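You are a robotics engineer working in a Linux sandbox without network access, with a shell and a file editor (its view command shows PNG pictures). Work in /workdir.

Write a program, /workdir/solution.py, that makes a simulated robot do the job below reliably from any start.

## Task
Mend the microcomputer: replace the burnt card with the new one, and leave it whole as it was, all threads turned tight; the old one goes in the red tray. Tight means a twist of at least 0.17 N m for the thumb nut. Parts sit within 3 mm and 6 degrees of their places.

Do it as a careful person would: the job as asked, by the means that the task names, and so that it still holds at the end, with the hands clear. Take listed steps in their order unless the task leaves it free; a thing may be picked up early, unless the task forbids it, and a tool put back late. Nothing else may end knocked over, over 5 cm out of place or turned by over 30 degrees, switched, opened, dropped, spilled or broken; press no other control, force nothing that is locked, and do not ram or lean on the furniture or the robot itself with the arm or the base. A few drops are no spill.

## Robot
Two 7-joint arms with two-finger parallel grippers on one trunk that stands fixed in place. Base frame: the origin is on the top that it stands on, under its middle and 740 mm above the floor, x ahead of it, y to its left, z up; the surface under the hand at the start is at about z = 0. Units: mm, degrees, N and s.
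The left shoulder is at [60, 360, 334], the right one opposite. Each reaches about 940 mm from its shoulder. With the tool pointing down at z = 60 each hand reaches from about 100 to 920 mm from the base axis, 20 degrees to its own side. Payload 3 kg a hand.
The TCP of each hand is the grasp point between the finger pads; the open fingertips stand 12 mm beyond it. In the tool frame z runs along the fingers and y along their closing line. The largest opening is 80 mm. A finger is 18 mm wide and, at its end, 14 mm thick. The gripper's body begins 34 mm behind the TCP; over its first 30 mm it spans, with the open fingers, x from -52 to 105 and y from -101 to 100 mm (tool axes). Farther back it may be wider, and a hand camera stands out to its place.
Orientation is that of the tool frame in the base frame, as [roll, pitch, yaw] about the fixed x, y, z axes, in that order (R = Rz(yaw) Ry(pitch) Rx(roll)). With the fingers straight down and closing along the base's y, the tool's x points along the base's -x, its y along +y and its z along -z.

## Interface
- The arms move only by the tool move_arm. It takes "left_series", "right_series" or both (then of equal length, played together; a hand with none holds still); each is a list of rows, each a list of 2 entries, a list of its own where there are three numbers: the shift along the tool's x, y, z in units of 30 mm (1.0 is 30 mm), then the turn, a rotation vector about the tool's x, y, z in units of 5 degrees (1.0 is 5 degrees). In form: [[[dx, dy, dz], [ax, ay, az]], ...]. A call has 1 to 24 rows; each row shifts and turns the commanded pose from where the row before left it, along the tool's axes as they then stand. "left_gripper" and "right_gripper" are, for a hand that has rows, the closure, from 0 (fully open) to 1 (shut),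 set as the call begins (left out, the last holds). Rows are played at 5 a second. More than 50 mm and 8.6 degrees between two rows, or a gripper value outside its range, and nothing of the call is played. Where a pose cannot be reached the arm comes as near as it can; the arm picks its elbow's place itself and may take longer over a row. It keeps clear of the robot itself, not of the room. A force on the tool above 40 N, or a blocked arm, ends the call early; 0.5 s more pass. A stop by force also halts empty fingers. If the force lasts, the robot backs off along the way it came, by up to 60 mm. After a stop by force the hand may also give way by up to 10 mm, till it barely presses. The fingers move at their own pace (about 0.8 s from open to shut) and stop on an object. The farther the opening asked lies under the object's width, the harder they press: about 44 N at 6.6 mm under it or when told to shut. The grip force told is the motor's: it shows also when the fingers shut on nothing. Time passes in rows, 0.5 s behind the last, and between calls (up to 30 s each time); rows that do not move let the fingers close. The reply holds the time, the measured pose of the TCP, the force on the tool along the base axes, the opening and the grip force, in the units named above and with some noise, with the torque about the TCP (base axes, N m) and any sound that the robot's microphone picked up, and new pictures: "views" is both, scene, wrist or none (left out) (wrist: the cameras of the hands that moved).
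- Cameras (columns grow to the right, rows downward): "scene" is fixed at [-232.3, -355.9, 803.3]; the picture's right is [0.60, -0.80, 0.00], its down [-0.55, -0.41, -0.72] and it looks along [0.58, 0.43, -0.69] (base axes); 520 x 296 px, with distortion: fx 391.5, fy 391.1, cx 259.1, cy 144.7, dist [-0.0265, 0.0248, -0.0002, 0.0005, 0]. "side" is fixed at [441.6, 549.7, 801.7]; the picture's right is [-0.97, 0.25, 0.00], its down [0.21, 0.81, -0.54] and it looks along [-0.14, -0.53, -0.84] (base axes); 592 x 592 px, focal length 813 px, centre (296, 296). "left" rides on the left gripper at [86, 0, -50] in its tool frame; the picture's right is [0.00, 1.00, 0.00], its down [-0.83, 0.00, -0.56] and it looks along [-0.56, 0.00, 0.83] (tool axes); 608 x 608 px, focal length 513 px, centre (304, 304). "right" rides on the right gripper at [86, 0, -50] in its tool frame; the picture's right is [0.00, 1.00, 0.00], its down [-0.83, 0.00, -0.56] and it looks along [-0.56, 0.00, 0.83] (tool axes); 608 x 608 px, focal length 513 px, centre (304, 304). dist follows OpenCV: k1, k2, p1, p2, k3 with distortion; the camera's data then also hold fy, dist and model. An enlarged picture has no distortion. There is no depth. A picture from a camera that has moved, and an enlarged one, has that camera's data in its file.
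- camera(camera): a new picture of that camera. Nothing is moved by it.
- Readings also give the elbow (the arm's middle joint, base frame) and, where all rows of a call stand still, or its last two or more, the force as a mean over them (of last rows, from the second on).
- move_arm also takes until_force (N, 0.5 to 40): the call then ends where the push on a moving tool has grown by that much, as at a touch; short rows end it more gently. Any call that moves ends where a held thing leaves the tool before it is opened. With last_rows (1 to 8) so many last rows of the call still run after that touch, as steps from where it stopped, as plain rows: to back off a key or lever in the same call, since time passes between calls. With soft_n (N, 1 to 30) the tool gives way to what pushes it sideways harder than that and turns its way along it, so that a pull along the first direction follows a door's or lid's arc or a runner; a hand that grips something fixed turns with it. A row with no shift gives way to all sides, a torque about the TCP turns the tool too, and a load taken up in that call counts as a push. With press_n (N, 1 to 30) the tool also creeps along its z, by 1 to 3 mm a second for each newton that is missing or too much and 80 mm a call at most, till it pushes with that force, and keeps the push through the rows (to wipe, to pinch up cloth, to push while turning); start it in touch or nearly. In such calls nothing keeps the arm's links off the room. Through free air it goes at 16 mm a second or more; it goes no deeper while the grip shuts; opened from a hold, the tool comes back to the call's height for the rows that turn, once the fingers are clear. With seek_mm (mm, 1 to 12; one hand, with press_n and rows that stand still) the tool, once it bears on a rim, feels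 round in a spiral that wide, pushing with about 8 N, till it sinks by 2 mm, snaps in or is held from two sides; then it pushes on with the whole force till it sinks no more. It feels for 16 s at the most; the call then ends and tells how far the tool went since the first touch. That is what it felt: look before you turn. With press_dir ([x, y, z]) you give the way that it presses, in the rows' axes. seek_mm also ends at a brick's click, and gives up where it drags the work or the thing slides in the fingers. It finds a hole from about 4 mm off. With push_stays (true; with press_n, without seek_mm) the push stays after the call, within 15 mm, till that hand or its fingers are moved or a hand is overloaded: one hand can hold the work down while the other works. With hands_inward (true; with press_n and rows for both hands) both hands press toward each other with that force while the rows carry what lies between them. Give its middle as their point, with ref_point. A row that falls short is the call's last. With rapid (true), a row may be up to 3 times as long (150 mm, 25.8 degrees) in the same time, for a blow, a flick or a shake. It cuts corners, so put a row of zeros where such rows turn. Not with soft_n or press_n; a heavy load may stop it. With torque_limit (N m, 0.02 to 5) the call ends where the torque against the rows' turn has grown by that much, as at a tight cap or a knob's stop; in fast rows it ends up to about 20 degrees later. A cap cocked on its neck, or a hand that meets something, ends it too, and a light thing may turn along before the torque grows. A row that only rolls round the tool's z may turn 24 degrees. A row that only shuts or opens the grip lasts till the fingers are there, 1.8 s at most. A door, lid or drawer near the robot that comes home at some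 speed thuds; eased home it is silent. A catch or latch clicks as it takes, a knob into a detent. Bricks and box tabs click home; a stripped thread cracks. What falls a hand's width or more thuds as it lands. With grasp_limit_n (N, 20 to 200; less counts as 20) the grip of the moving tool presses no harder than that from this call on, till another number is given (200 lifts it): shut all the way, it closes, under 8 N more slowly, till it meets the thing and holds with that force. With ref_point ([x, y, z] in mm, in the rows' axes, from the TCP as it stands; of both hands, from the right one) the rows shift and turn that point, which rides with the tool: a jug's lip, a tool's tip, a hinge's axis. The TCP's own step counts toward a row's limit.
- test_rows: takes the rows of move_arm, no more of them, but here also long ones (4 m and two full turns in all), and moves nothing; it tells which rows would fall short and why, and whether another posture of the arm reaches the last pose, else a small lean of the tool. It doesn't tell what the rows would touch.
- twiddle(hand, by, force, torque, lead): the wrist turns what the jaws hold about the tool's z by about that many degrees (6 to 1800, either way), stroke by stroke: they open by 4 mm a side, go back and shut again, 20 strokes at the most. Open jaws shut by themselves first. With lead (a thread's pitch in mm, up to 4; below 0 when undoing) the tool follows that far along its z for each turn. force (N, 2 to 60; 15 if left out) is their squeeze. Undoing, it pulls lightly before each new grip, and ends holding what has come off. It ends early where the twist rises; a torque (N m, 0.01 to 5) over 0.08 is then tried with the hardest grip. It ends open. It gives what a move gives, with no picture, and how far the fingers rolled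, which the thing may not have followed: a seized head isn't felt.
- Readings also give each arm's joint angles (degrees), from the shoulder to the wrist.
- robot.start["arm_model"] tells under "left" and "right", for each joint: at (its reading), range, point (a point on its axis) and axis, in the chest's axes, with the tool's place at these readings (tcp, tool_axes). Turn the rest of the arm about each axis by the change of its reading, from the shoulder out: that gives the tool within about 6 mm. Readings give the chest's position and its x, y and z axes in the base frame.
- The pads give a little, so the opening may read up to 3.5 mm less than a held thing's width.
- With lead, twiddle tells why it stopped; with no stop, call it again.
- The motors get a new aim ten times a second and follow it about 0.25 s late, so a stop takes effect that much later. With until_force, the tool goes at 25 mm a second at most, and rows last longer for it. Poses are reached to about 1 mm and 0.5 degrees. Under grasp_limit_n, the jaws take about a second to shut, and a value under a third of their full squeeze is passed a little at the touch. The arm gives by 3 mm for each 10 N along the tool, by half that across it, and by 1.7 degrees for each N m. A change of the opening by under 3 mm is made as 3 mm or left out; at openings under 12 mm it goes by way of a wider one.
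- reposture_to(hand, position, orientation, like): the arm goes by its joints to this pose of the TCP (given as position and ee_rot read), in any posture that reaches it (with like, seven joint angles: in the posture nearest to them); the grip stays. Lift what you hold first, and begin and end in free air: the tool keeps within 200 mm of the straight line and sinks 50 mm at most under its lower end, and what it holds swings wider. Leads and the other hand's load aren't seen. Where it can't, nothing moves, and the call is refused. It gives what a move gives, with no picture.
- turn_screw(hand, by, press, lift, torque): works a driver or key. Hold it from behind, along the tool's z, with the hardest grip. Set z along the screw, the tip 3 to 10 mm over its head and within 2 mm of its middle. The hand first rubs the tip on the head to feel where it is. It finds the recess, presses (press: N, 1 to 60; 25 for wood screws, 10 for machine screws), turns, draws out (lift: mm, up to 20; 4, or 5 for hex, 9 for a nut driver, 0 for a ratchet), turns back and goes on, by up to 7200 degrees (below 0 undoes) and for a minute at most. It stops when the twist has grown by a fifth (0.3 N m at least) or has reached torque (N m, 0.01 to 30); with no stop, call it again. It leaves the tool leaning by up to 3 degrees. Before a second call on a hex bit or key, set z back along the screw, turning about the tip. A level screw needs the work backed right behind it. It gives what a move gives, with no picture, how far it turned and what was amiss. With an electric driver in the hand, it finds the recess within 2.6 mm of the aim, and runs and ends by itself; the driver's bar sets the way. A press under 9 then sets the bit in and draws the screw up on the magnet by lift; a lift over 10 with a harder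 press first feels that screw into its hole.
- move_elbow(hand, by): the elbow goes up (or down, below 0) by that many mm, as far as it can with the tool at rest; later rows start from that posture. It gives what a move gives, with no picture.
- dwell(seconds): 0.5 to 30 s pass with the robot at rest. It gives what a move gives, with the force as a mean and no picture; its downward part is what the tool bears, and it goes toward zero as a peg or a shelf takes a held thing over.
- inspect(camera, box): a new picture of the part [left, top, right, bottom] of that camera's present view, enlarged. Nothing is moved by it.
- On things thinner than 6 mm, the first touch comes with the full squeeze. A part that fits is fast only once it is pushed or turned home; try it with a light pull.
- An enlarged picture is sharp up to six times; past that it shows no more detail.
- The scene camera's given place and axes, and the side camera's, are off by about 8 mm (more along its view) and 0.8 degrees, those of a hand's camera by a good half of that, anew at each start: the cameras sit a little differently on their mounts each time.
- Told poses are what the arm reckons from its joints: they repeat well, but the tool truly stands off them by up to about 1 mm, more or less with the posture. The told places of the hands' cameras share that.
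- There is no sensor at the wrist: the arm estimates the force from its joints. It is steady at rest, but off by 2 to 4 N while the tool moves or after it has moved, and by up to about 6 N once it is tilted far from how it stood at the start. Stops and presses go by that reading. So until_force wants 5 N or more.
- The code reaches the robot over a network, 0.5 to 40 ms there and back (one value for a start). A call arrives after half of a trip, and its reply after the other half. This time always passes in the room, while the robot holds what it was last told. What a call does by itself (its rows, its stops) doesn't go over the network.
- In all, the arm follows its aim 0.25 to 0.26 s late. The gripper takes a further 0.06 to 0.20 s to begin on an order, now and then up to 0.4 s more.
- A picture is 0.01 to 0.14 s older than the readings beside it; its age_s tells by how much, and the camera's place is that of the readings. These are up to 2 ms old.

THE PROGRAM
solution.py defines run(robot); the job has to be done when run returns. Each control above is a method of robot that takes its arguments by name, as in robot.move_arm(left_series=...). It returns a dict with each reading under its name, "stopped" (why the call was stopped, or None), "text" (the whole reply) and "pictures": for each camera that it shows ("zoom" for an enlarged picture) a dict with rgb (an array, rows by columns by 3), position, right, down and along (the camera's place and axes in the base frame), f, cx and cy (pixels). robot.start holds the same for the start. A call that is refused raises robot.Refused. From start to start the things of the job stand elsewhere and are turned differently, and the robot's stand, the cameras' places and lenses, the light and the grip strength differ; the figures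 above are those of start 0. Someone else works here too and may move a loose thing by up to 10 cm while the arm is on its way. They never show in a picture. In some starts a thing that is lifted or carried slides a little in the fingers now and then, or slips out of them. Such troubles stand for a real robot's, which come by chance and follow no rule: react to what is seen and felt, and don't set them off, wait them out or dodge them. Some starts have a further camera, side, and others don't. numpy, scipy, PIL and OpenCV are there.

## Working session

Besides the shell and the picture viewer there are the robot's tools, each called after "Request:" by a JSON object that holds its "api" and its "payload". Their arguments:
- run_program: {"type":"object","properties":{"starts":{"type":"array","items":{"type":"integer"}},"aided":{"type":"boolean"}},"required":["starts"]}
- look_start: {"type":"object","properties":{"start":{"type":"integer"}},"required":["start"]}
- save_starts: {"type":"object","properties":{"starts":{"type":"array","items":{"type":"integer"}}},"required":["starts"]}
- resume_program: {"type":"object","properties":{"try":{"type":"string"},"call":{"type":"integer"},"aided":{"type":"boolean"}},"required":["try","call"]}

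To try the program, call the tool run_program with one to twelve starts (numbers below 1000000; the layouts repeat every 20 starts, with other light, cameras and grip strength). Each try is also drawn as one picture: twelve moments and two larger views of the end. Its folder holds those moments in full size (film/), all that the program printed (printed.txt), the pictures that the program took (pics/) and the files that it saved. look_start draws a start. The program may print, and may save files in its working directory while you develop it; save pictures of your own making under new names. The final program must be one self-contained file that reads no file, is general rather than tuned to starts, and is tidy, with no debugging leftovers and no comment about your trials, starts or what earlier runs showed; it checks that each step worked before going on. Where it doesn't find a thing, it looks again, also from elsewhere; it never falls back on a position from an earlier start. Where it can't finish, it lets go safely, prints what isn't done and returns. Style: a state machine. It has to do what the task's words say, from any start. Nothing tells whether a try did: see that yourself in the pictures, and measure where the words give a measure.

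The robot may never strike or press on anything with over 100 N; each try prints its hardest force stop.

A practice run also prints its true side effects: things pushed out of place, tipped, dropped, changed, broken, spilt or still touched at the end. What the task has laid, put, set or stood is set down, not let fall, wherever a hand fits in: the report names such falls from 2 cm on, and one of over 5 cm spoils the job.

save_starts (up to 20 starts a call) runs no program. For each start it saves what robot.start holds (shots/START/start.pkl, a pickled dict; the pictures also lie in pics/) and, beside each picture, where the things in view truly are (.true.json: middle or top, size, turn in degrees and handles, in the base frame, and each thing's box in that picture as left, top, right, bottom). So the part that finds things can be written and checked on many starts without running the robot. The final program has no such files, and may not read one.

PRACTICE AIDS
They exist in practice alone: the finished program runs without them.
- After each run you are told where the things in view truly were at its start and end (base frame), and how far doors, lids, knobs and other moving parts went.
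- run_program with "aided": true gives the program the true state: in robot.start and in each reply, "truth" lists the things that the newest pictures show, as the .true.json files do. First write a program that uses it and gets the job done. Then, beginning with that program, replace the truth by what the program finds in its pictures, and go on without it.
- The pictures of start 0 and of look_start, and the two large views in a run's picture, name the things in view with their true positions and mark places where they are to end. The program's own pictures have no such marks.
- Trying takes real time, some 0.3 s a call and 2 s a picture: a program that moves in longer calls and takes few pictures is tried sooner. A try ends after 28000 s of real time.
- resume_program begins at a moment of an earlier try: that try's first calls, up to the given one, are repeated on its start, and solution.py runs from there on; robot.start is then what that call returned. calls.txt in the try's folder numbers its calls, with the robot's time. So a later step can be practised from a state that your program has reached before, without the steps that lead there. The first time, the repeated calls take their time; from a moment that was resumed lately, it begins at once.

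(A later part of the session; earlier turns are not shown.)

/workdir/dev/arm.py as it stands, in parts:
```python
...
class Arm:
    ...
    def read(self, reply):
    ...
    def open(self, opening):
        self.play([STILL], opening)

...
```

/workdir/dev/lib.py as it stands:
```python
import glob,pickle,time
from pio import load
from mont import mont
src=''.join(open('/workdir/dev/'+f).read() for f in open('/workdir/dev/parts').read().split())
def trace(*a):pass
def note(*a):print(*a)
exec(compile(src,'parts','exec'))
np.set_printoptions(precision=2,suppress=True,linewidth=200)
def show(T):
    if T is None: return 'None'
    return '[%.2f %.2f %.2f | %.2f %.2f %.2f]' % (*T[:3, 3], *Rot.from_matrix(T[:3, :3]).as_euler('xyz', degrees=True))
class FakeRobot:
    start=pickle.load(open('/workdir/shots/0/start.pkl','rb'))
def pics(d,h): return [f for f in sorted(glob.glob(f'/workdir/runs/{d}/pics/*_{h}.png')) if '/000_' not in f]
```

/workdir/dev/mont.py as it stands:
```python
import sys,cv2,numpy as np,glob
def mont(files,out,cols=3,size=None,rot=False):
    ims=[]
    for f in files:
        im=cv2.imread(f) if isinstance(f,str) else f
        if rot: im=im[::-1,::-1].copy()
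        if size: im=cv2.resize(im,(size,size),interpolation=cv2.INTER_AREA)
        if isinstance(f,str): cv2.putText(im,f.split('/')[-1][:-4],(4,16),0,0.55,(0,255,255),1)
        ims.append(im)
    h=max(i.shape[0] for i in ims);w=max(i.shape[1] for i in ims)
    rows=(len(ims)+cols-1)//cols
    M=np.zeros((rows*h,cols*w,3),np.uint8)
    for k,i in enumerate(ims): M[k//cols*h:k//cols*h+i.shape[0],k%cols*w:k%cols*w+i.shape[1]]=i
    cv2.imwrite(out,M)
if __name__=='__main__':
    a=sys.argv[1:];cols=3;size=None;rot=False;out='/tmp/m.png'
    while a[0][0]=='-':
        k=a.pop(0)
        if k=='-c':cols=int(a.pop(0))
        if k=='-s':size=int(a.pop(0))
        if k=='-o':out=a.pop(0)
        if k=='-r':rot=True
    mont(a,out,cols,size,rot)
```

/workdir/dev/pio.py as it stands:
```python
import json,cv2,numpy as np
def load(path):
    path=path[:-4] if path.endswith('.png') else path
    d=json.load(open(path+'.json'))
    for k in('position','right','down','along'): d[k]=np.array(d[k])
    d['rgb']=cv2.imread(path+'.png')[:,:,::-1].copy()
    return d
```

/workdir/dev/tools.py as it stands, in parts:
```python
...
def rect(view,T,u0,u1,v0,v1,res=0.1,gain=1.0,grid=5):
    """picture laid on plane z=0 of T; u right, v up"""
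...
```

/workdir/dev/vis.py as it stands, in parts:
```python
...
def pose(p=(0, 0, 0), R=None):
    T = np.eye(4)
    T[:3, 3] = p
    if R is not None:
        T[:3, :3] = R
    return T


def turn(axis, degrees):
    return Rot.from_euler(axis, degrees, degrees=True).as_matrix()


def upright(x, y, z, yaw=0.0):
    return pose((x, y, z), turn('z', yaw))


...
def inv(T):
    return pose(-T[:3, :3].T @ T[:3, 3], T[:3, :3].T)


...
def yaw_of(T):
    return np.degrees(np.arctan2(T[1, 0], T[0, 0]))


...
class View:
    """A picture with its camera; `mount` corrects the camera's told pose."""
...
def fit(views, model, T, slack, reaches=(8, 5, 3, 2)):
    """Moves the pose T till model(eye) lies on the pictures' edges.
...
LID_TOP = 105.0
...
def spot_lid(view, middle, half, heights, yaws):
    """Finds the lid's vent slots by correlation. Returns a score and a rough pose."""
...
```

```bash
cd /workdir; cat > dev/lg.sh <<'E'
#!/bin/bash
# lg.sh run [maxwidth]
grep -v picture /workdir/runs/$1/log.txt | grep -v '^\(left_\|right_\|chest\|t:\)' | sed -e 's/<[a-z_]*<guarded//' -e 's/ q\[[^]]*\]//' -e 's/the force on the tool changed by as much as was asked.*/TOUCH/' -e 's/the torque grew by the amount asked.*/TORQUE/' | cut -c1-${2:-170}
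E
chmod +x dev/lg.sh; for s in 21 22 4; do echo == $s; dev/lg.sh 012_start$s 330 | grep -v "cage lid" | sed -n '12,200p' | sed -e 's/ p\[[^ ]* [^ ]* / z[/' -e 's/TRUE nuts \[(\[[^)]*), /   N/' -e 's/ L / /'; done
```

```text
== 21
  #13 t16.8 go z[164.5] y-90.5 F[-0.7, 0.3, -0.6] T[0.07, -0.15, 0.12] w33.7 g0 
  #14 t18.9 roll z[164.6] y-258.6 F[-0.2, -1.6, -0.7] T[0.07, 0.05, 0.09] w33.7 g0 
  #15 t19.6 go z[135.6] y-257.5 F[0.5, 0.4, 0.1] T[0.08, 0.15, 0.06] w33.7 g0 
  #16 t20.6 go z[120.1] y-258.0 F[-1.1, -1.6, -2.1] T[0.22, -0.08, -0.08] w33.7 g0 
       N([180.0, -32.0, 114.0], -90.0, 0)]
  #18 t21.7 shut z[119.9] y-258.1 F[-5.1, -1.2, -0.8] T[0.05, -0.08, -0.12] w23.8 g30 
  #19 t22.8 steps z[119.9] y-256.5 F[1.0, 0.6, -1.3] T[0.01, 0.11, -0.22] w23.8 g30 
  #20 t23.9 steps z[119.9] y-254.9 F[-3.3, 0.1, -0.7] T[-0.06, 0.01, -0.1] w23.8 g30 
       N([180.0, -32.0, 114.0], -87.0, 0)]
  #22 t25.1 steps z[119.9] y-253.4 F[0.0, 0.2, -1.7] T[-0.01, 0.05, -0.05] w23.8 g30 
  #23 t26.2 steps z[119.9] y-252.0 F[-2.9, -1.4, -1.5] T[0.07, 0.1, 0.03] w23.8 g30 
       N([180.0, -32.0, 114.0], -84.0, 0)]
  #25 t27.3 steps z[119.9] y-250.5 F[1.0, -0.3, -1.0] T[0.18, 0.18, 0.08] w23.8 g30 
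  #26 t28.4 steps z[119.9] y-248.8 F[0.3, -0.9, 0.6] T[0.13, 0.19, -0.03] w23.8 g30 
       N([180.0, -32.0, 114.0], -80.0, 0)]
  #28 t29.6 steps z[119.9] y-247.4 F[-3.6, -2.9, -1.9] T[0.26, 0.04, -0.03] w23.8 g30 
  #29 t30.7 steps z[119.9] y-245.9 F[1.1, -1.1, -3.3] T[0.21, 0.17, -0.13] w23.8 g30 
       N([180.0, -32.0, 114.0], -78.0, 0)]
  #31 t33.0 roll z[120.5] y-45.7 F[-4.3, -0.3, 1.8] T[0.1, 0.01, -0.21] w23.8 g30 
       N([180.0, -32.0, 115.0], 123.0, 0)]
MODE 2
  #33 t34.3 shut z[120.5] y-45.7 F[-4.3, 0.4, 2.1] T[0.07, 0.0, -0.17] w23.9 g20 
  #34 t35.4 roll z[120.7] y14.4 F[-2.8, -0.2, 2.8] T[0.13, -0.22, -0.04] w23.9 g20 
  #35 t36.3 open z[119.5] y14.4 F[0.1, 0.5, -0.3] T[-0.07, 0.01, -0.03] w32.0 g0 
  #36 t37.6 shut z[119.6] y13.9 F[0.2, 0.3, -1.7] T[0.01, -0.05, -0.04] w23.9 g17 
  #37 t40.1 roll z[119.3] y-86.1 F[0.2, -0.8, -2.2] T[0.17, 0.05, -0.02] w23.9 g18 
  #38 t41.8 open z[120.0] y-86.1 F[0.5, -0.6, -1.8] T[0.25, 0.09, 0.02] w31.9 g0 
  #39 t43.3 roll z[120.0] y14.6 F[-0.5, 1.0, -1.7] T[-0.19, 0.08, 0.17] w31.9 g0 
  #40 t44.6 shut z[119.9] y14.1 F[-0.6, 0.6, -1.7] T[-0.11, 0.06, 0.19] w24.5 g18 
  #41 t46.3 roll z[119.6] y-116.4 F[-2.4, 0.6, -1.6] T[0.11, 0.04, 0.02] w24.5 g18 
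  #42 t47.4 steps z[119.6] y-120.4 F[-3.4, -2.0, -2.2] T[0.29, 0.06, 0.1] w24.5 g18 
  #43 t48.5 steps z[119.6] y-124.1 F[-2.4, -2.4, -1.9] T[0.3, 0.22, 0.03] w24.5 g18 
  #44 t49.6 steps z[119.5] y-128.2 F[-3.3, -1.5, -3.5] T[0.14, 0.04, 0.0] w24.5 g19 
       N([180.0, -32.0, 114.0], -59.0, 0)]
  #46 t50.8 steps z[119.5] y-132.1 F[-3.7, -2.6, -1.2] T[0.25, 0.14, 0.09] w24.5 g18 
  #47 t51.9 steps z[119.5] y-136.3 F[-3.9, -2.4, -0.2] T[0.29, 0.17, 0.04] w24.5 g18 
  #48 t53.0 steps z[119.5] y-140.2 F[-3.1, -1.5, -1.0] T[0.17, 0.24, -0.06] w24.5 g19 
       N([181.0, -32.0, 114.0], -71.0, 0)]
  #50 t54.1 steps z[119.5] y-144.3 F[-1.3, -1.9, -1.3] T[0.24, 0.41, -0.07] w24.5 g18 
  #51 t55.3 steps z[119.5] y-148.4 F[-2.3, 0.4, -0.8] T[-0.01, 0.19, 0.01] w24.5 g18 
  #52 t56.4 steps z[119.5] y-152.2 F[-4.0, -1.2, -1.0] T[0.16, -0.14, -0.02] w24.5 g18 
       N([181.0, -32.0, 114.0], -83.0, 0)]
  #54 t57.5 steps z[119.5] y-156.0 F[-3.0, -2.7, 0.0] T[0.23, 0.01, -0.02] w24.5 g18 
  #55 t58.6 steps z[119.4] y-160.3 F[-3.3, -1.9, -2.6] T[0.08, -0.09, 0.03] w24.5 g18 
  #56 t59.7 steps z[119.4] y-164.2 F[-2.6, -0.3, -0.8] T[0.07, 0.26, 0.22] w24.5 g19 
       N([181.0, -32.0, 114.0], -94.0, 0)]
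  #58 t60.9 steps z[119.7] y-168.0 F[1.8, -1.3, 0.1] T[0.16, 0.09, -0.07] w24.5 g18 
  #59 t62.0 steps z[119.7] y-171.8 F[1.3, -1.9, 0.7] T[0.2, 0.14, -0.11] w24.3 g18 
  #60 t63.1 steps z[119.7] y-175.7 F[0.8, 0.5, -1.3] T[-0.11, 0.08, 0.08] w24.1 g18 
       N([181.0, -32.0, 114.0], -98.0, 0)]
  #62 t64.7 steps z[119.7] y-179.9 F[-1.1, 0.4, -1.2] T[-0.1, -0.21, -0.1] w23.8 g18 
  #63 t66.4 steps z[119.7] y-183.9 F[-0.3, 1.5, 3.6] T[0.0, 0.01, 0.01] w23.2 g18 
  #64 t68.0 steps z[119.7] y-187.9 F[-1.0, -1.7, -0.9] T[0.2, -0.07, -0.09] w22.9 g19 
       N([181.0, -32.0, 114.0], -98.0, 0)]
  #66 t69.1 steps z[119.7] y-191.9 F[0.2, 2.0, -0.3] T[0.1, 0.16, 0.07] w22.9 g19 
  #67 t70.2 steps z[119.7] y-195.8 F[-0.8, 0.0, -3.9] T[0.04, -0.02, 0.11] w22.9 g18 
  #68 t71.4 steps z[119.7] y-199.8 F[2.6, -1.8, -2.5] T[-0.11, 0.45, 0.24] w22.9 g19 
       N([181.0, -32.0, 114.0], -110.0, 0)]
  #70 t72.5 steps z[119.7] y-203.7 F[-1.1, -3.3, -1.3] T[0.26, 0.14, 0.06] w22.9 g18 
  #71 t73.6 steps z[119.7] y-207.5 F[0.1, -1.6, -1.6] T[0.21, 0.29, 0.04] w22.9 g19 
  #72 t74.7 steps z[119.7] y-211.5 F[0.0, -0.6, -0.8] T[0.31, -0.1, 0.07] w22.9 g18 
       N([181.0, -32.0, 114.0], -121.0, 0)]
  #74 t75.9 steps z[119.7] y-215.4 F[1.6, 0.1, -1.4] T[-0.02, 0.47, 0.28] w22.9 g19 
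  #75 t77.0 steps z[119.7] y-219.5 F[-0.4, -0.8, -0.8] T[0.13, 0.19, 0.27] w23.2 g20 
  #76 t78.1 steps z[119.7] y-223.7 F[0.2, -1.0, -2.6] T[0.21, 0.03, 0.14] w23.8 g22 
       N([181.0, -32.0, 114.0], -125.0, 0)]
  #78 t79.8 steps z[119.7] y-227.5 F[0.4, -0.9, -1.5] T[0.01, 0.08, 0.18] w24.1 g19 
  #79 t80.9 steps z[119.5] y-231.5 F[2.2, -3.8, -1.1] T[-0.03, 0.23, 0.03] w24.3 g20 
  #80 t82.0 steps z[119.5] y-235.6 F[-0.3, -1.8, -2.1] T[0.25, 0.01, -0.05] w24.5 g21 
       N([181.0, -32.0, 114.0], -125.0, 0)]
  #82 t83.4 open z[119.4] y-236.1 F[-0.7, -1.1, -2.2] T[0.22, 0.04, -0.17] w32.4 g0 
       N([181.0, -32.0, 114.0], -125.0, 0)]
  #84 t84.6 shut z[119.4] y-236.1 F[-0.8, -0.6, -1.4] T[0.31, 0.02, -0.09] w24.1 g38 
  #85 t85.7 steps z[119.4] y-234.3 F[2.5, -3.1, -2.3] T[0.08, 0.6, -0.41] w24.1 g38 
  #86 t86.8 steps z[119.4] y-232.1 F[-0.6, -0.2, 1.0] T[0.54, 0.01, -0.36] w24.1 g38 
  #87 t87.9 steps z[119.4] y-230.2 F[2.5, -0.8, -1.5] T[0.26, 0.19, -0.33] w23.9 g37 
       N([181.0, -32.0, 114.0], -124.0, 0)]
  #89 t89.0 steps z[119.4] y-228.1 F[0.0, 0.3, -1.4] T[0.0, 0.24, -0.38] w23.9 g38 
  #90 t90.2 steps z[119.4] y-226.1 F[-0.7, 0.4, -1.6] T[0.03, 0.12, -0.21] w23.8 g38 
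  #91 t91.3 steps z[119.4] y-224.0 F[-0.5, 0.0, 1.0] T[0.31, -0.05, -0.23] w23.6 g38 
       N([181.0, -32.0, 114.0], -124.0, 0)]
  #93 t92.4 steps z[119.4] y-221.8 F[0.2, -0.8, -0.9] T[0.18, 0.15, -0.11] w23.4 g38 
  #94 t93.5 steps z[119.4] y-220.1 F[0.5, 0.7, -1.5] T[0.02, 0.41, -0.2] w23.2 g38 
  #95 t94.7 steps z[119.4] y-217.6 F[-0.2, 0.1, 0.7] T[0.46, -0.05, 0.05] w22.9 g39 
       N([181.0, -32.0, 114.0], -124.0, 0)]
  #97 t95.8 steps z[119.4] y-215.9 F[0.7, 0.7, -0.5] T[0.32, 0.13, 0.0] w22.7 g38 
  #98 t96.9 steps z[119.4] y-214.1 F[0.4, 0.7, -3.5] T[0.09, 0.37, -0.27] w22.7 g38 
  #99 t98.0 steps z[119.4] y-212.2 F[3.6, 0.1, -2.2] T[0.01, 0.65, -0.26] w22.7 g38 
       N([181.0, -32.0, 114.0], -122.0, 0)]
  #101 t99.0 open z[119.3] y-211.8 F[2.8, 0.5, -2.2] T[0.17, 0.46, -0.1] w33.7 g0 
  #102 t99.9 go<rise z[201.2] y-211.9 F[0.5, -1.7, -2.3] T[0.25, 0.2, 0.03] w33.7 g0 
== 22
  #13 t16.6 go z[164.5] y-90.6 F[1.0, 1.7, -1.4] T[-0.16, -0.04, 0.06] w34.2 g0 
  #14 t18.6 roll z[164.6] y-243.5 F[1.5, 0.6, -0.8] T[-0.1, 0.04, -0.1] w34.2 g0 
  #15 t19.3 go z[135.3] y-241.4 F[1.4, 1.1, -0.4] T[0.01, -0.03, 0.04] w34.2 g0 
  #16 t20.2 go z[120.0] y-242.2 F[1.1, 2.1, 0.7] T[-0.09, 0.09, 0.11] w34.2 g0 
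       N([280.0, 18.0, 114.0], -90.0, 0)]
  #18 t21.6 shut z[120.1] y-242.3 F[-1.7, 0.0, 0.6] T[-0.09, 0.09, 0.09] w24.2 g27 
  #19 t22.8 steps z[120.1] y-240.9 F[-2.0, -1.0, -0.1] T[-0.04, 0.06, 0.06] w24.2 g27 
  #20 t23.9 steps z[120.1] y-239.6 F[-2.0, -0.7, -0.2] T[-0.04, 0.07, 0.16] w24.2 g27 
       N([280.0, 18.0, 114.0], -87.0, 0)]
  #22 t25.1 steps z[120.1] y-238.2 F[-2.3, -1.0, -1.8] T[-0.08, -0.07, 0.08] w24.2 g27 
  #23 t26.2 steps z[120.1] y-236.4 F[-1.0, -0.9, -1.0] T[-0.07, 0.03, 0.13] w24.2 g28 
       N([280.0, 18.0, 114.0], -84.0, 0)]
  #25 t27.4 steps z[120.1] y-235.0 F[-1.3, 0.0, 0.1] T[-0.09, 0.08, 0.11] w24.2 g27 
  #26 t28.5 steps z[120.1] y-233.3 F[-2.3, 0.1, 0.6] T[-0.02, -0.1, 0.12] w24.2 g27 
       N([280.0, 18.0, 114.0], -81.0, 0)]
  #28 t29.7 steps z[120.1] y-231.9 F[-0.6, 2.7, 0.4] T[-0.29, -0.16, 0.18] w24.2 g26 
  #29 t30.8 steps z[120.1] y-230.3 F[-0.1, 1.8, 1.2] T[-0.03, -0.08, 0.07] w24.2 g28 
       N([280.0, 18.0, 114.0], -78.0, 0)]
  #31 t33.3 roll z[120.6] y-30.1 F[0.5, 0.9, 1.6] T[0.09, 0.18, -0.11] w24.2 g28 
       N([280.0, 18.0, 115.0], 122.0, 0)]
MODE 3
  #33 t34.7 open z[120.6] y-29.9 F[1.0, 0.9, -0.8] T[0.05, 0.17, -0.08] w32.2 g0 
  #34 t36.2 roll z[119.8] y-130.6 F[1.0, 2.5, 0.1] T[-0.33, 0.1, -0.02] w32.2 g0 
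  #35 t63.5 all<guarded z[118.8] y-157.2 F[1.1, 1.8, -0.4] T[-0.17, -0.1, -0.12] w37.8 g0 fingers rolled: 230.0 | strokes: 4 | stopped: the twist at the wrist rose to the torque asked for
fingers rolled: 230.0
strokes: 4
stopped: the twist at the wrist rose to the torque asked for
       N([280.0, 18.0, 114.0], -113.0, 0)]
  #37 t75.0 all<guarded z[118.6] y-160.3 F[0.7, 2.2, 0.0] T[-0.28, 0.04, 0.0] w35.8 g0 fingers rolled: 2.0 | strokes: 2 | stopped: the twist at the wrist rose to the torque asked for
fingers rolled: 2.0
strokes: 2
stopped: the twist at the wrist rose to the torque asked for
       N([280.0, 18.0, 114.0], -116.0, 0)]
  #39 t86.5 all<guarded z[118.4] y-162.5 F[1.7, 1.1, 0.0] T[-0.09, -0.04, -0.12] w35.8 g0 fingers rolled: 1.0 | strokes: 2 | stopped: the twist at the wrist rose to the torque asked for
fingers rolled: 1.0
strokes: 2
stopped: the twist at the wrist rose to the torque asked for
       N([280.0, 18.0, 114.0], -118.0, 0)]
  #41 t87.7 shut z[118.4] y-162.6 F[1.6, 0.9, 0.4] T[-0.03, 0.02, -0.06] w22.6 g40 
  #42 t88.8 steps z[118.4] y-160.8 F[2.4, 0.2, -0.2] T[-0.02, 0.09, -0.2] w22.6 g40 
  #43 t90.0 steps z[118.4] y-158.9 F[1.8, 0.0, -0.2] T[0.11, 0.21, -0.12] w22.6 g40 
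  #44 t91.1 steps z[118.4] y-156.7 F[0.2, 2.5, 1.6] T[0.13, -0.08, -0.16] w22.6 g40 
       N([280.0, 18.0, 114.0], -112.0, 0)]
  #46 t92.3 steps z[118.4] y-155.0 F[-0.9, 3.4, 1.7] T[-0.17, -0.04, -0.25] w22.6 g40 
  #47 t93.4 steps z[118.4] y-152.7 F[1.8, 1.5, -0.1] T[-0.05, 0.07, -0.05] w22.6 g40 
  #48 t94.6 steps z[118.4] y-150.8 F[1.4, 1.7, 1.4] T[0.06, 0.05, 0.03] w22.6 g40 
       N([280.0, 18.0, 114.0], -106.0, 0)]
  #50 t95.8 steps z[118.4] y-148.7 F[0.2, 1.0, -0.3] T[-0.1, -0.11, -0.1] w22.6 g40 
  #51 t96.9 steps z[118.4] y-146.8 F[0.1, 1.0, 0.5] T[-0.14, 0.02, -0.11] w22.6 g41 
  #52 t98.0 steps z[118.4] y-144.7 F[-1.5, 2.3, -0.7] T[-0.31, -0.19, -0.17] w22.6 g40 
       N([280.0, 18.0, 114.0], -100.0, 0)]
  #54 t99.2 steps z[118.4] y-142.7 F[-0.5, 1.1, -0.3] T[-0.23, -0.05, -0.16] w22.6 g39 
  #55 t100.3 steps z[118.4] y-140.6 F[0.7, 1.3, -0.9] T[-0.18, -0.02, -0.1] w22.6 g40 
  #56 t101.5 steps z[118.4] y-138.6 F[0.8, 2.1, -0.7] T[-0.2, 0.0, -0.16] w22.6 g39 
       N([280.0, 18.0, 114.0], -94.0, 0)]
  #58 t102.7 open z[118.4] y-138.6 F[0.9, 1.8, -0.9] T[-0.22, 0.03, -0.13] w34.6 g0 
  #59 t103.6 go<rise z[200.2] y-138.5 F[0.3, 2.8, -0.6] T[-0.25, 0.05, -0.06] w34.6 g0 
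== 4
  #13 t16.9 go z[165.4] y-90.3 F[-1.7, 1.8, 0.6] T[-0.08, -0.1, 0.06] w34.4 g0 
  #14 t18.8 roll z[165.7] y-249.7 F[-0.7, 0.8, -0.5] T[0.08, -0.17, 0.08] w34.4 g0 
  #15 t19.5 go z[134.7] y-248.1 F[0.2, 1.0, -0.4] T[-0.11, -0.06, 0.0] w34.4 g0 
  #16 t20.4 go z[120.3] y-248.7 F[-1.5, 3.0, -0.5] T[-0.19, -0.2, 0.14] w34.4 g0 
       N([280.0, -82.0, 114.0], -90.0, 0)]
  #18 t21.6 shut z[120.3] y-248.6 F[0.5, 4.7, -0.3] T[-0.2, -0.19, 0.13] w24.3 g28 
  #19 t22.7 steps z[120.3] y-247.2 F[-0.3, 1.2, 1.3] T[0.03, -0.12, 0.09] w24.3 g28 
  #20 t23.8 steps z[120.3] y-245.6 F[1.1, 3.8, -0.9] T[-0.06, -0.14, 0.08] w24.3 g28 
       N([280.0, -82.0, 114.0], -87.0, 0)]
  #22 t24.9 steps z[120.3] y-243.9 F[-0.3, 0.9, 0.3] T[0.13, -0.09, 0.05] w24.3 g29 
  #23 t26.0 steps z[120.3] y-242.7 F[0.7, 4.0, 0.8] T[-0.07, -0.19, 0.12] w24.3 g28 
       N([280.0, -82.0, 114.0], -84.0, 0)]
  #25 t27.2 steps z[120.3] y-241.2 F[-0.1, 1.2, 1.3] T[-0.02, 0.03, 0.11] w24.3 g28 
  #26 t28.3 steps z[120.3] y-239.7 F[0.9, 3.1, 0.9] T[0.0, -0.1, 0.13] w24.3 g29 
       N([280.0, -82.0, 114.0], -81.0, 0)]
  #28 t29.4 steps z[120.4] y-237.8 F[1.0, 4.6, 0.7] T[-0.17, -0.05, 0.12] w24.3 g28 
  #29 t30.5 steps z[120.4] y-236.4 F[0.5, 2.2, 0.6] T[0.05, -0.07, 0.12] w24.3 g28 
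       N([280.0, -82.0, 114.0], -78.0, 0)]
  #31 t33.1 roll z[120.8] y-36.0 F[0.3, 4.3, 4.3] T[0.06, -0.28, 0.13] w24.3 g28 
       N([280.0, -82.0, 115.0], 123.0, 0)]
MODE 5
  #33 t34.4 open z[120.8] y-36.0 F[-0.5, 0.9, 1.5] T[0.04, -0.19, 0.11] w32.2 g0 
  #34 t35.5 roll z[120.4] y23.9 F[-1.4, 1.1, 0.8] T[0.08, -0.15, 0.03] w32.2 g0 
  #35 t36.6 shut z[120.3] y23.4 F[-0.4, 0.9, 0.7] T[0.11, -0.01, 0.05] w23.8 g28 
  #36 t38.0 roll z[119.9] y-66.6 F[-2.3, 4.3, 0.1] T[-0.05, -0.22, 0.04] w23.6 g28 
left joints allow a turn about the tool's z of: [250.0, -160.0]
  #37 t39.1 all<guarded z[120.0] y-66.9 F[1.0, 2.8, 0.3] T[0.01, -0.27, 0.02] w23.6 g28 
       N([280.0, -82.0, 114.0], 32.0, 0)]
  #39 t41.1 roll z[119.9] y-156.5 F[-2.0, 2.1, -0.3] T[0.0, -0.18, 0.02] w22.7 g29 
left joints allow a turn about the tool's z of: [160.0, -250.0]
  #40 t42.9 all<guarded z[119.9] y-156.4 F[-2.2, 0.9, -0.2] T[-0.13, -0.25, 0.01] w22.7 g29 
       N([280.0, -82.0, 114.0], -66.0, 0)]
  #42 t44.3 roll z[119.9] y-217.1 F[1.4, -1.4, -0.3] T[-0.01, 0.25, -0.14] w22.9 g28 stopped in row 4 (left hand): TORQUE
left joints allow a turn about the tool's z of: [100.0, -310.0]
stopped in row 4 (left hand): TORQUE
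  #43 t45.4 all<guarded z[119.9] y-217.0 F[1.5, -1.8, -0.2] T[-0.05, 0.23, -0.13] w22.7 g29 
       N([279.0, -82.0, 114.0], -128.0, 0)]
  #45 t47.1 open z[119.0] y-217.0 F[-0.2, 0.6, 0.7] T[0.07, 0.02, 0.01] w31.7 g0 
  #46 t48.6 roll z[119.2] y-116.4 F[-1.9, 0.3, -1.4] T[0.05, -0.14, 0.1] w31.7 g0 
  #47 t50.5 shut z[118.7] y-117.1 F[-2.0, 2.6, 1.3] T[-0.09, -0.04, 0.05] w23.6 g28 
  #48 t52.7 all<guarded z[118.9] y-130.2 F[-1.1, 0.8, 0.1] T[-0.23, -0.19, 0.07] w22.7 g27 stopped in row 8 (left hand): TORQUE
  #49 t53.8 all<guarded z[118.9] y-130.1 F[-2.7, 3.2, 2.1] T[-0.23, -0.19, 0.05] w22.7 g28 
       N([279.0, -82.0, 114.0], -129.0, 0)]
  #51 t54.8 all<guarded z[118.9] y-131.2 F[-2.0, 4.0, 3.5] T[-0.09, -0.15, 0.0] w22.7 g27 stopped in row 3 (left hand): TORQUE
  #52 t55.9 all<guarded z[118.9] y-131.0 F[-0.6, -0.1, 0.6] T[0.0, -0.15, 0.08] w22.7 g27 
       N([279.0, -82.0, 114.0], -130.0, 0)]
  #54 t56.9 all<guarded z[118.9] y-132.0 F[-1.0, -0.1, 0.3] T[-0.21, -0.4, 0.14] w22.7 g28 stopped in row 3 (left hand): TORQUE
  #55 t58.8 all<guarded z[118.9] y-131.8 F[-3.2, 4.3, 6.2] T[-0.13, -0.17, 0.14] w22.7 g28 
       N([279.0, -82.0, 114.0], -131.0, 0)]
  #57 t59.9 open z[117.6] y-131.8 F[-1.9, 1.5, 1.7] T[-0.01, -0.3, 0.14] w32.8 g0 
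  #58 t60.8 shut z[117.7] y-131.8 F[-3.7, 4.4, 3.1] T[-0.31, -0.38, 0.15] w22.3 g49 
  #59 t61.9 steps z[117.7] y-130.3 F[-2.9, -0.9, -0.4] T[0.09, -0.13, -0.07] w22.3 g50 
  #60 t63.0 steps z[117.7] y-128.4 F[0.1, 1.9, 2.0] T[-0.02, -0.1, -0.11] w22.3 g49 
  #61 t64.2 steps z[117.7] y-126.3 F[-0.2, -1.1, -0.1] T[0.34, 0.06, -0.05] w22.3 g49 
       N([279.0, -82.0, 114.0], -127.0, 0)]
  #63 t65.3 steps z[117.7] y-124.3 F[-0.7, 1.2, -0.7] T[-0.11, -0.21, -0.12] w22.3 g49 
  #64 t66.4 steps z[117.7] y-122.3 F[-0.8, 0.4, -0.4] T[-0.14, -0.25, -0.17] w22.3 g49 
  #65 t67.5 steps z[117.7] y-120.3 F[-0.1, 1.2, -1.7] T[-0.05, -0.24, -0.02] w22.3 g49 
       N([279.0, -82.0, 114.0], -121.0, 0)]
  #67 t68.7 steps z[117.7] y-118.3 F[-1.8, 2.0, 0.1] T[0.02, 0.04, -0.04] w22.3 g49 
  #68 t69.8 steps z[117.7] y-116.1 F[-1.1, 0.1, -0.1] T[0.11, -0.04, -0.05] w22.3 g49 
  #69 t70.9 steps z[117.7] y-114.2 F[-1.2, 1.5, 1.4] T[0.13, -0.05, -0.03] w22.3 g49 
       N([279.0, -82.0, 114.0], -115.0, 0)]
  #71 t72.0 steps z[117.7] y-111.9 F[-2.0, 0.6, 1.7] T[0.11, -0.29, -0.03] w22.3 g49 
  #72 t73.1 steps z[117.7] y-109.9 F[0.8, -2.4, -1.0] T[0.13, -0.18, 0.01] w22.3 g49 
  #73 t74.2 steps z[117.6] y-108.0 F[-1.1, 0.8, -1.9] T[0.06, 0.13, 0.03] w22.3 g49 
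       N([279.0, -82.0, 114.0], -109.0, 0)]
  #75 t75.2 open z[117.6] y-108.0 F[-1.7, 1.8, -1.9] T[-0.05, -0.1, 0.07] w34.4 g0 
  #76 t76.2 go<rise z[200.1] y-108.0 F[-1.3, 1.3, 0.9] T[-0.08, -0.21, 0.02] w34.4 g0 
```

```bash
cd /workdir/dev; cat > /tmp/c1.py <<'E'
import sys; sys.path.insert(0,'/workdir/dev')
from lib import *
fs=[]
for d,c in (('012_start20',(280,-10)),('012_start3',(230,-10))):
    lid=upright(*c,105)
    for f in pics(d,'left'):
        v=View(load(f)); fs.append(f)
        score, rough = spot_lid(v, lid[:2, 3], 28, LID_TOP + np.arange(-16, 17, 4.0), yaw_of(lid) + np.arange(-3, 4, 1.5))
        T, share = fit([v], lid_model, rough, (3, 3, 3, 1, 1, 1), (6, 4, 3, 2, 2))
        print(f,score,show(rough),show(T),share)
mont(fs,'/tmp/m.png',3,420,True)
E
python /tmp/c1.py
```

```text
/workdir/runs/012_start20/pics/008_left.png 0.8870695233345032 [278.00 -14.00 97.00 | 0.00 0.00 0.00] [278.50 -13.00 98.77 | 0.08 0.07 -0.15] 1.0
/workdir/runs/012_start20/pics/010_left.png 0.7572558522224426 [284.00 -11.00 97.00 | 0.00 0.00 0.00] [283.23 -10.64 98.82 | -0.09 0.02 -0.14] 0.9777777777777777
/workdir/runs/012_start20/pics/013_left.png 0.5265838503837585 [276.00 -10.00 97.00 | 0.00 0.00 3.00] [276.65 -10.48 97.21 | -0.42 -2.87 4.23] 0.34101382488479265
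/workdir/runs/012_start3/pics/008_left.png 0.9093819856643677 [233.00 -8.00 109.00 | 0.00 0.00 0.00] [233.06 -8.04 108.76 | 0.04 0.26 0.31] 0.9962825278810409
/workdir/runs/012_start3/pics/010_left.png 0.7645037174224854 [228.00 -7.00 109.00 | 0.00 0.00 0.00] [228.34 -6.70 108.93 | -0.21 0.02 0.23] 1.0
/workdir/runs/012_start3/pics/013_left.png 0.5639002323150635 [232.00 -11.00 109.00 | 0.00 0.00 -3.00] [232.12 -12.34 108.77 | 0.10 0.08 -0.51] 0.42424242424242425
```

View /tmp/m.png

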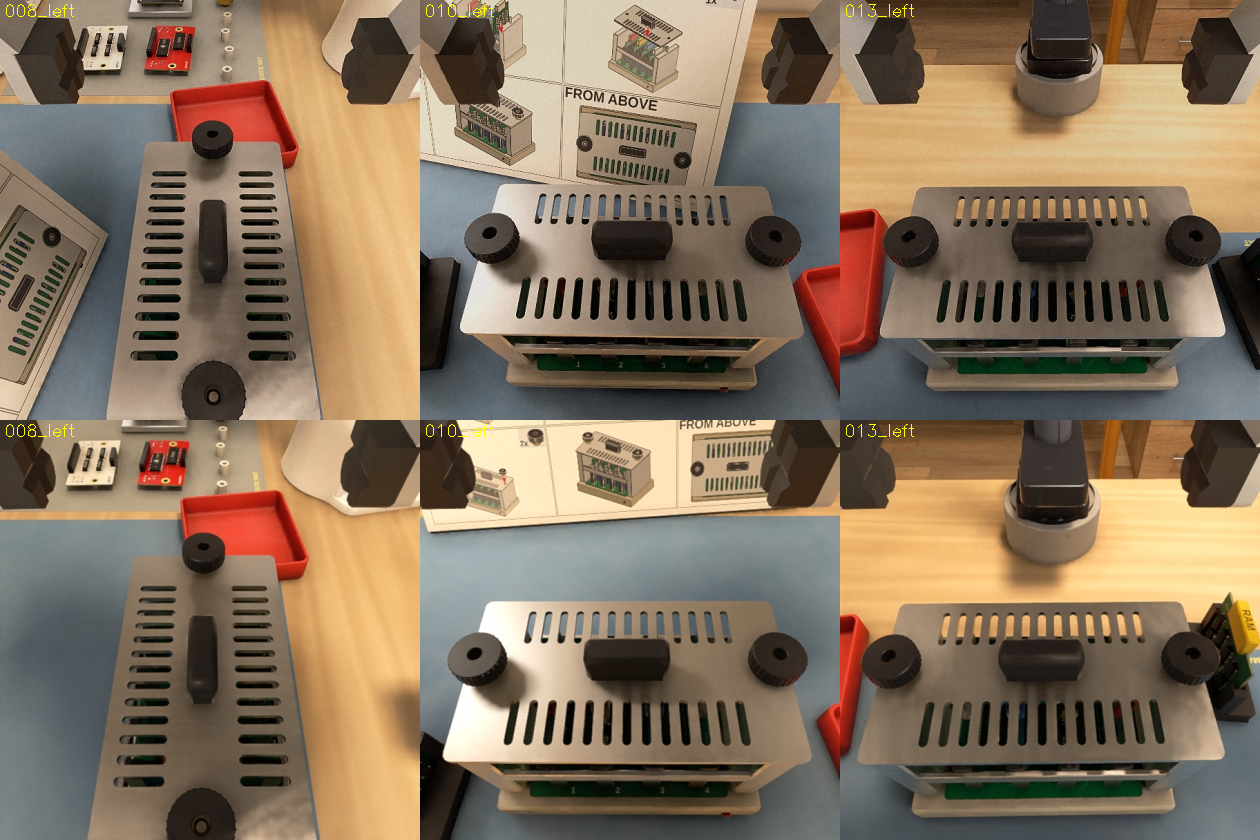

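```bash
cd /workdir/runs/011_start20/pics; python /workdir/dev/mont.py -r -c 3 -s 520 259_right.png 266_right.png 268_right.png 278_right.png 281_right.png 302_right.png
```

```text
(no output)
```

View /tmp/m.png

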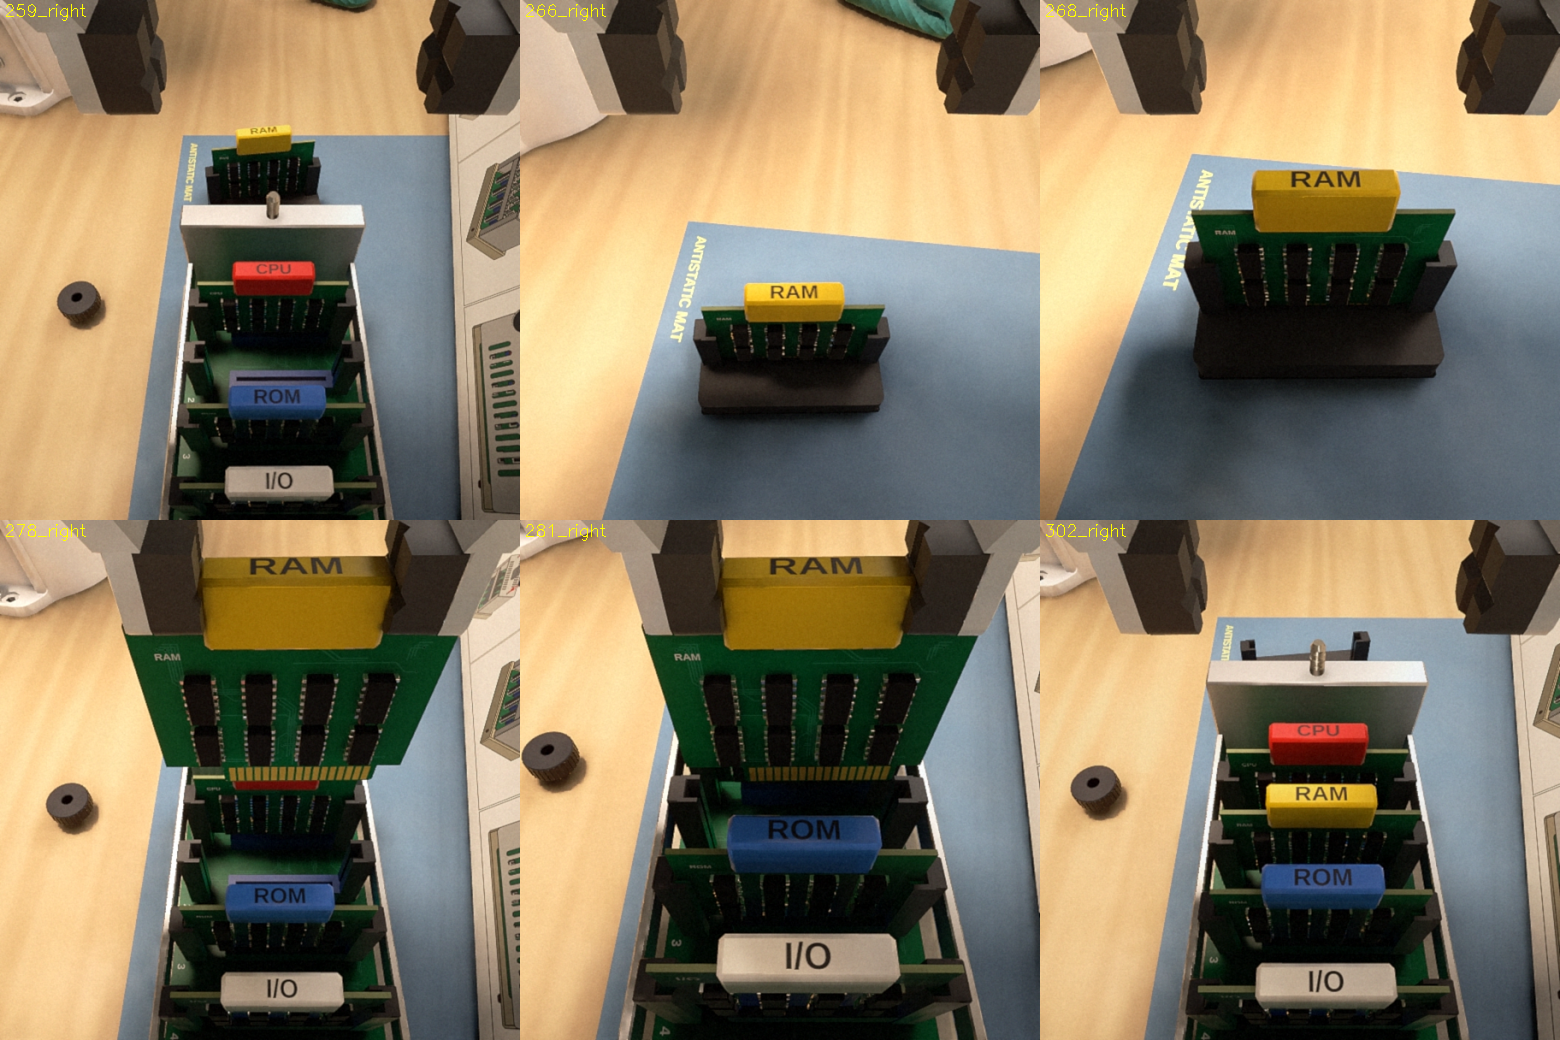

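```bash
cd /workdir/dev; cat >> lib.py <<'E'
import zlib
def state(d,tag='a'): return pickle.loads(zlib.decompress(open(f'/workdir/runs/{d}/state_{tag}.bin','rb').read()))
from tools import rect,overlay
def V(d,n,h,m): return View(load(f'/workdir/runs/{d}/pics/{n:03d}_{h}.png'),m)
CAM=pose((86,0,-50),np.array([[0,1,0],[-0.829,0,-0.559],[-0.559,0,0.829]]).T)
def tool_of(v): return v.told@inv(CAM)
E
cat > /tmp/a.py <<'E'
import sys; sys.path.insert(0,'/workdir/dev')
from lib import *
S=state('009_start20');mL,mR=S['_mounts'];cage=S['cage'];print(show(cage))
v=V('011_start20',278,'right',mR);T=tool_of(v);print(show(T))
# plane of pcb: u=x, v=z
P=pose(T[:3,3],turn('z',0.2)@turn('x',90))
a=rect(v,P@pose((0,0,0.8)),-42,42,-78,6,0.08,1.8)
v2=V('011_start20',268,'right',mR)
P=pose((276,155,77),turn('z',7)@turn('x',90))
b=rect(v2,P@pose((0,0,0.8)),-42,42,-78,6,0.16,1.8)
c=rect(v2,upright(276,155,76,7),-42,42,-20,20,0.16,1.8)
M=np.zeros((a.shape[0],a.shape[1]+b.shape[1],3),np.uint8);M[:,:a.shape[1]]=a;M[:b.shape[0],a.shape[1]:]=b;M[b.shape[0]:b.shape[0]+c.shape[0],a.shape[1]:]=c
cv2.imwrite('/tmp/m.png',M)
E
python /tmp/a.py
```

```text
[279.64 -9.62 105.00 | 0.00 0.00 0.09]
[279.59 4.10 200.87 | -179.97 0.24 -89.85]
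```

View /tmp/m.png

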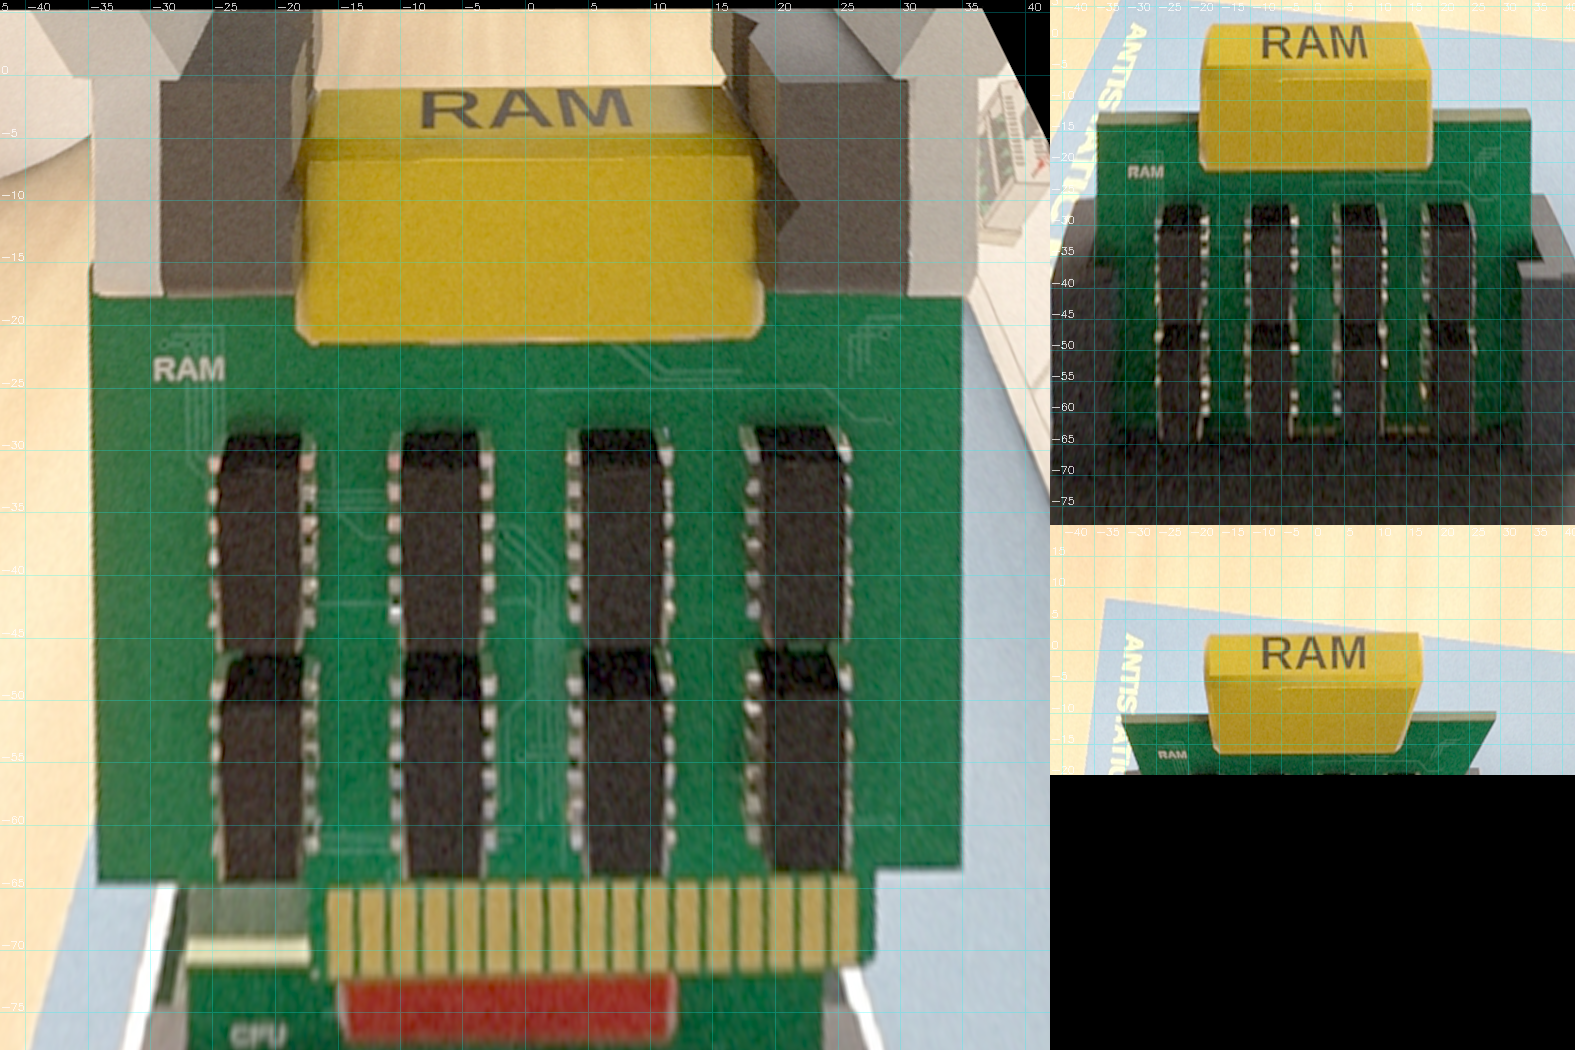

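```bash
cd /workdir/dev; cat > /tmp/a.py <<'E'
import sys; sys.path.insert(0,'/workdir/dev')
from lib import *
S=state('009_start20');mL,mR=S['_mounts'];cage=S['cage']
v=V('011_start20',259,'right',mR);v2=V('011_start20',263,'right',mR)
a=rect(v,cage@pose((0,0,-2)),-55,55,-70,90,0.16,1.5)
b=rect(v2,cage@pose((0,0,-2)),-55,55,-70,90,0.16,1.5)
cv2.imwrite('/tmp/m.png',np.hstack([a,b]))
E
python /tmp/a.py; cd /workdir/runs/011_start20/pics; python /workdir/dev/mont.py -o /tmp/m2.png -r -c 3 -s 480 319_left.png 321_left.png 331_left.png 334_left.png 339_left.png 379_left.png
```

```text
(no output)
```

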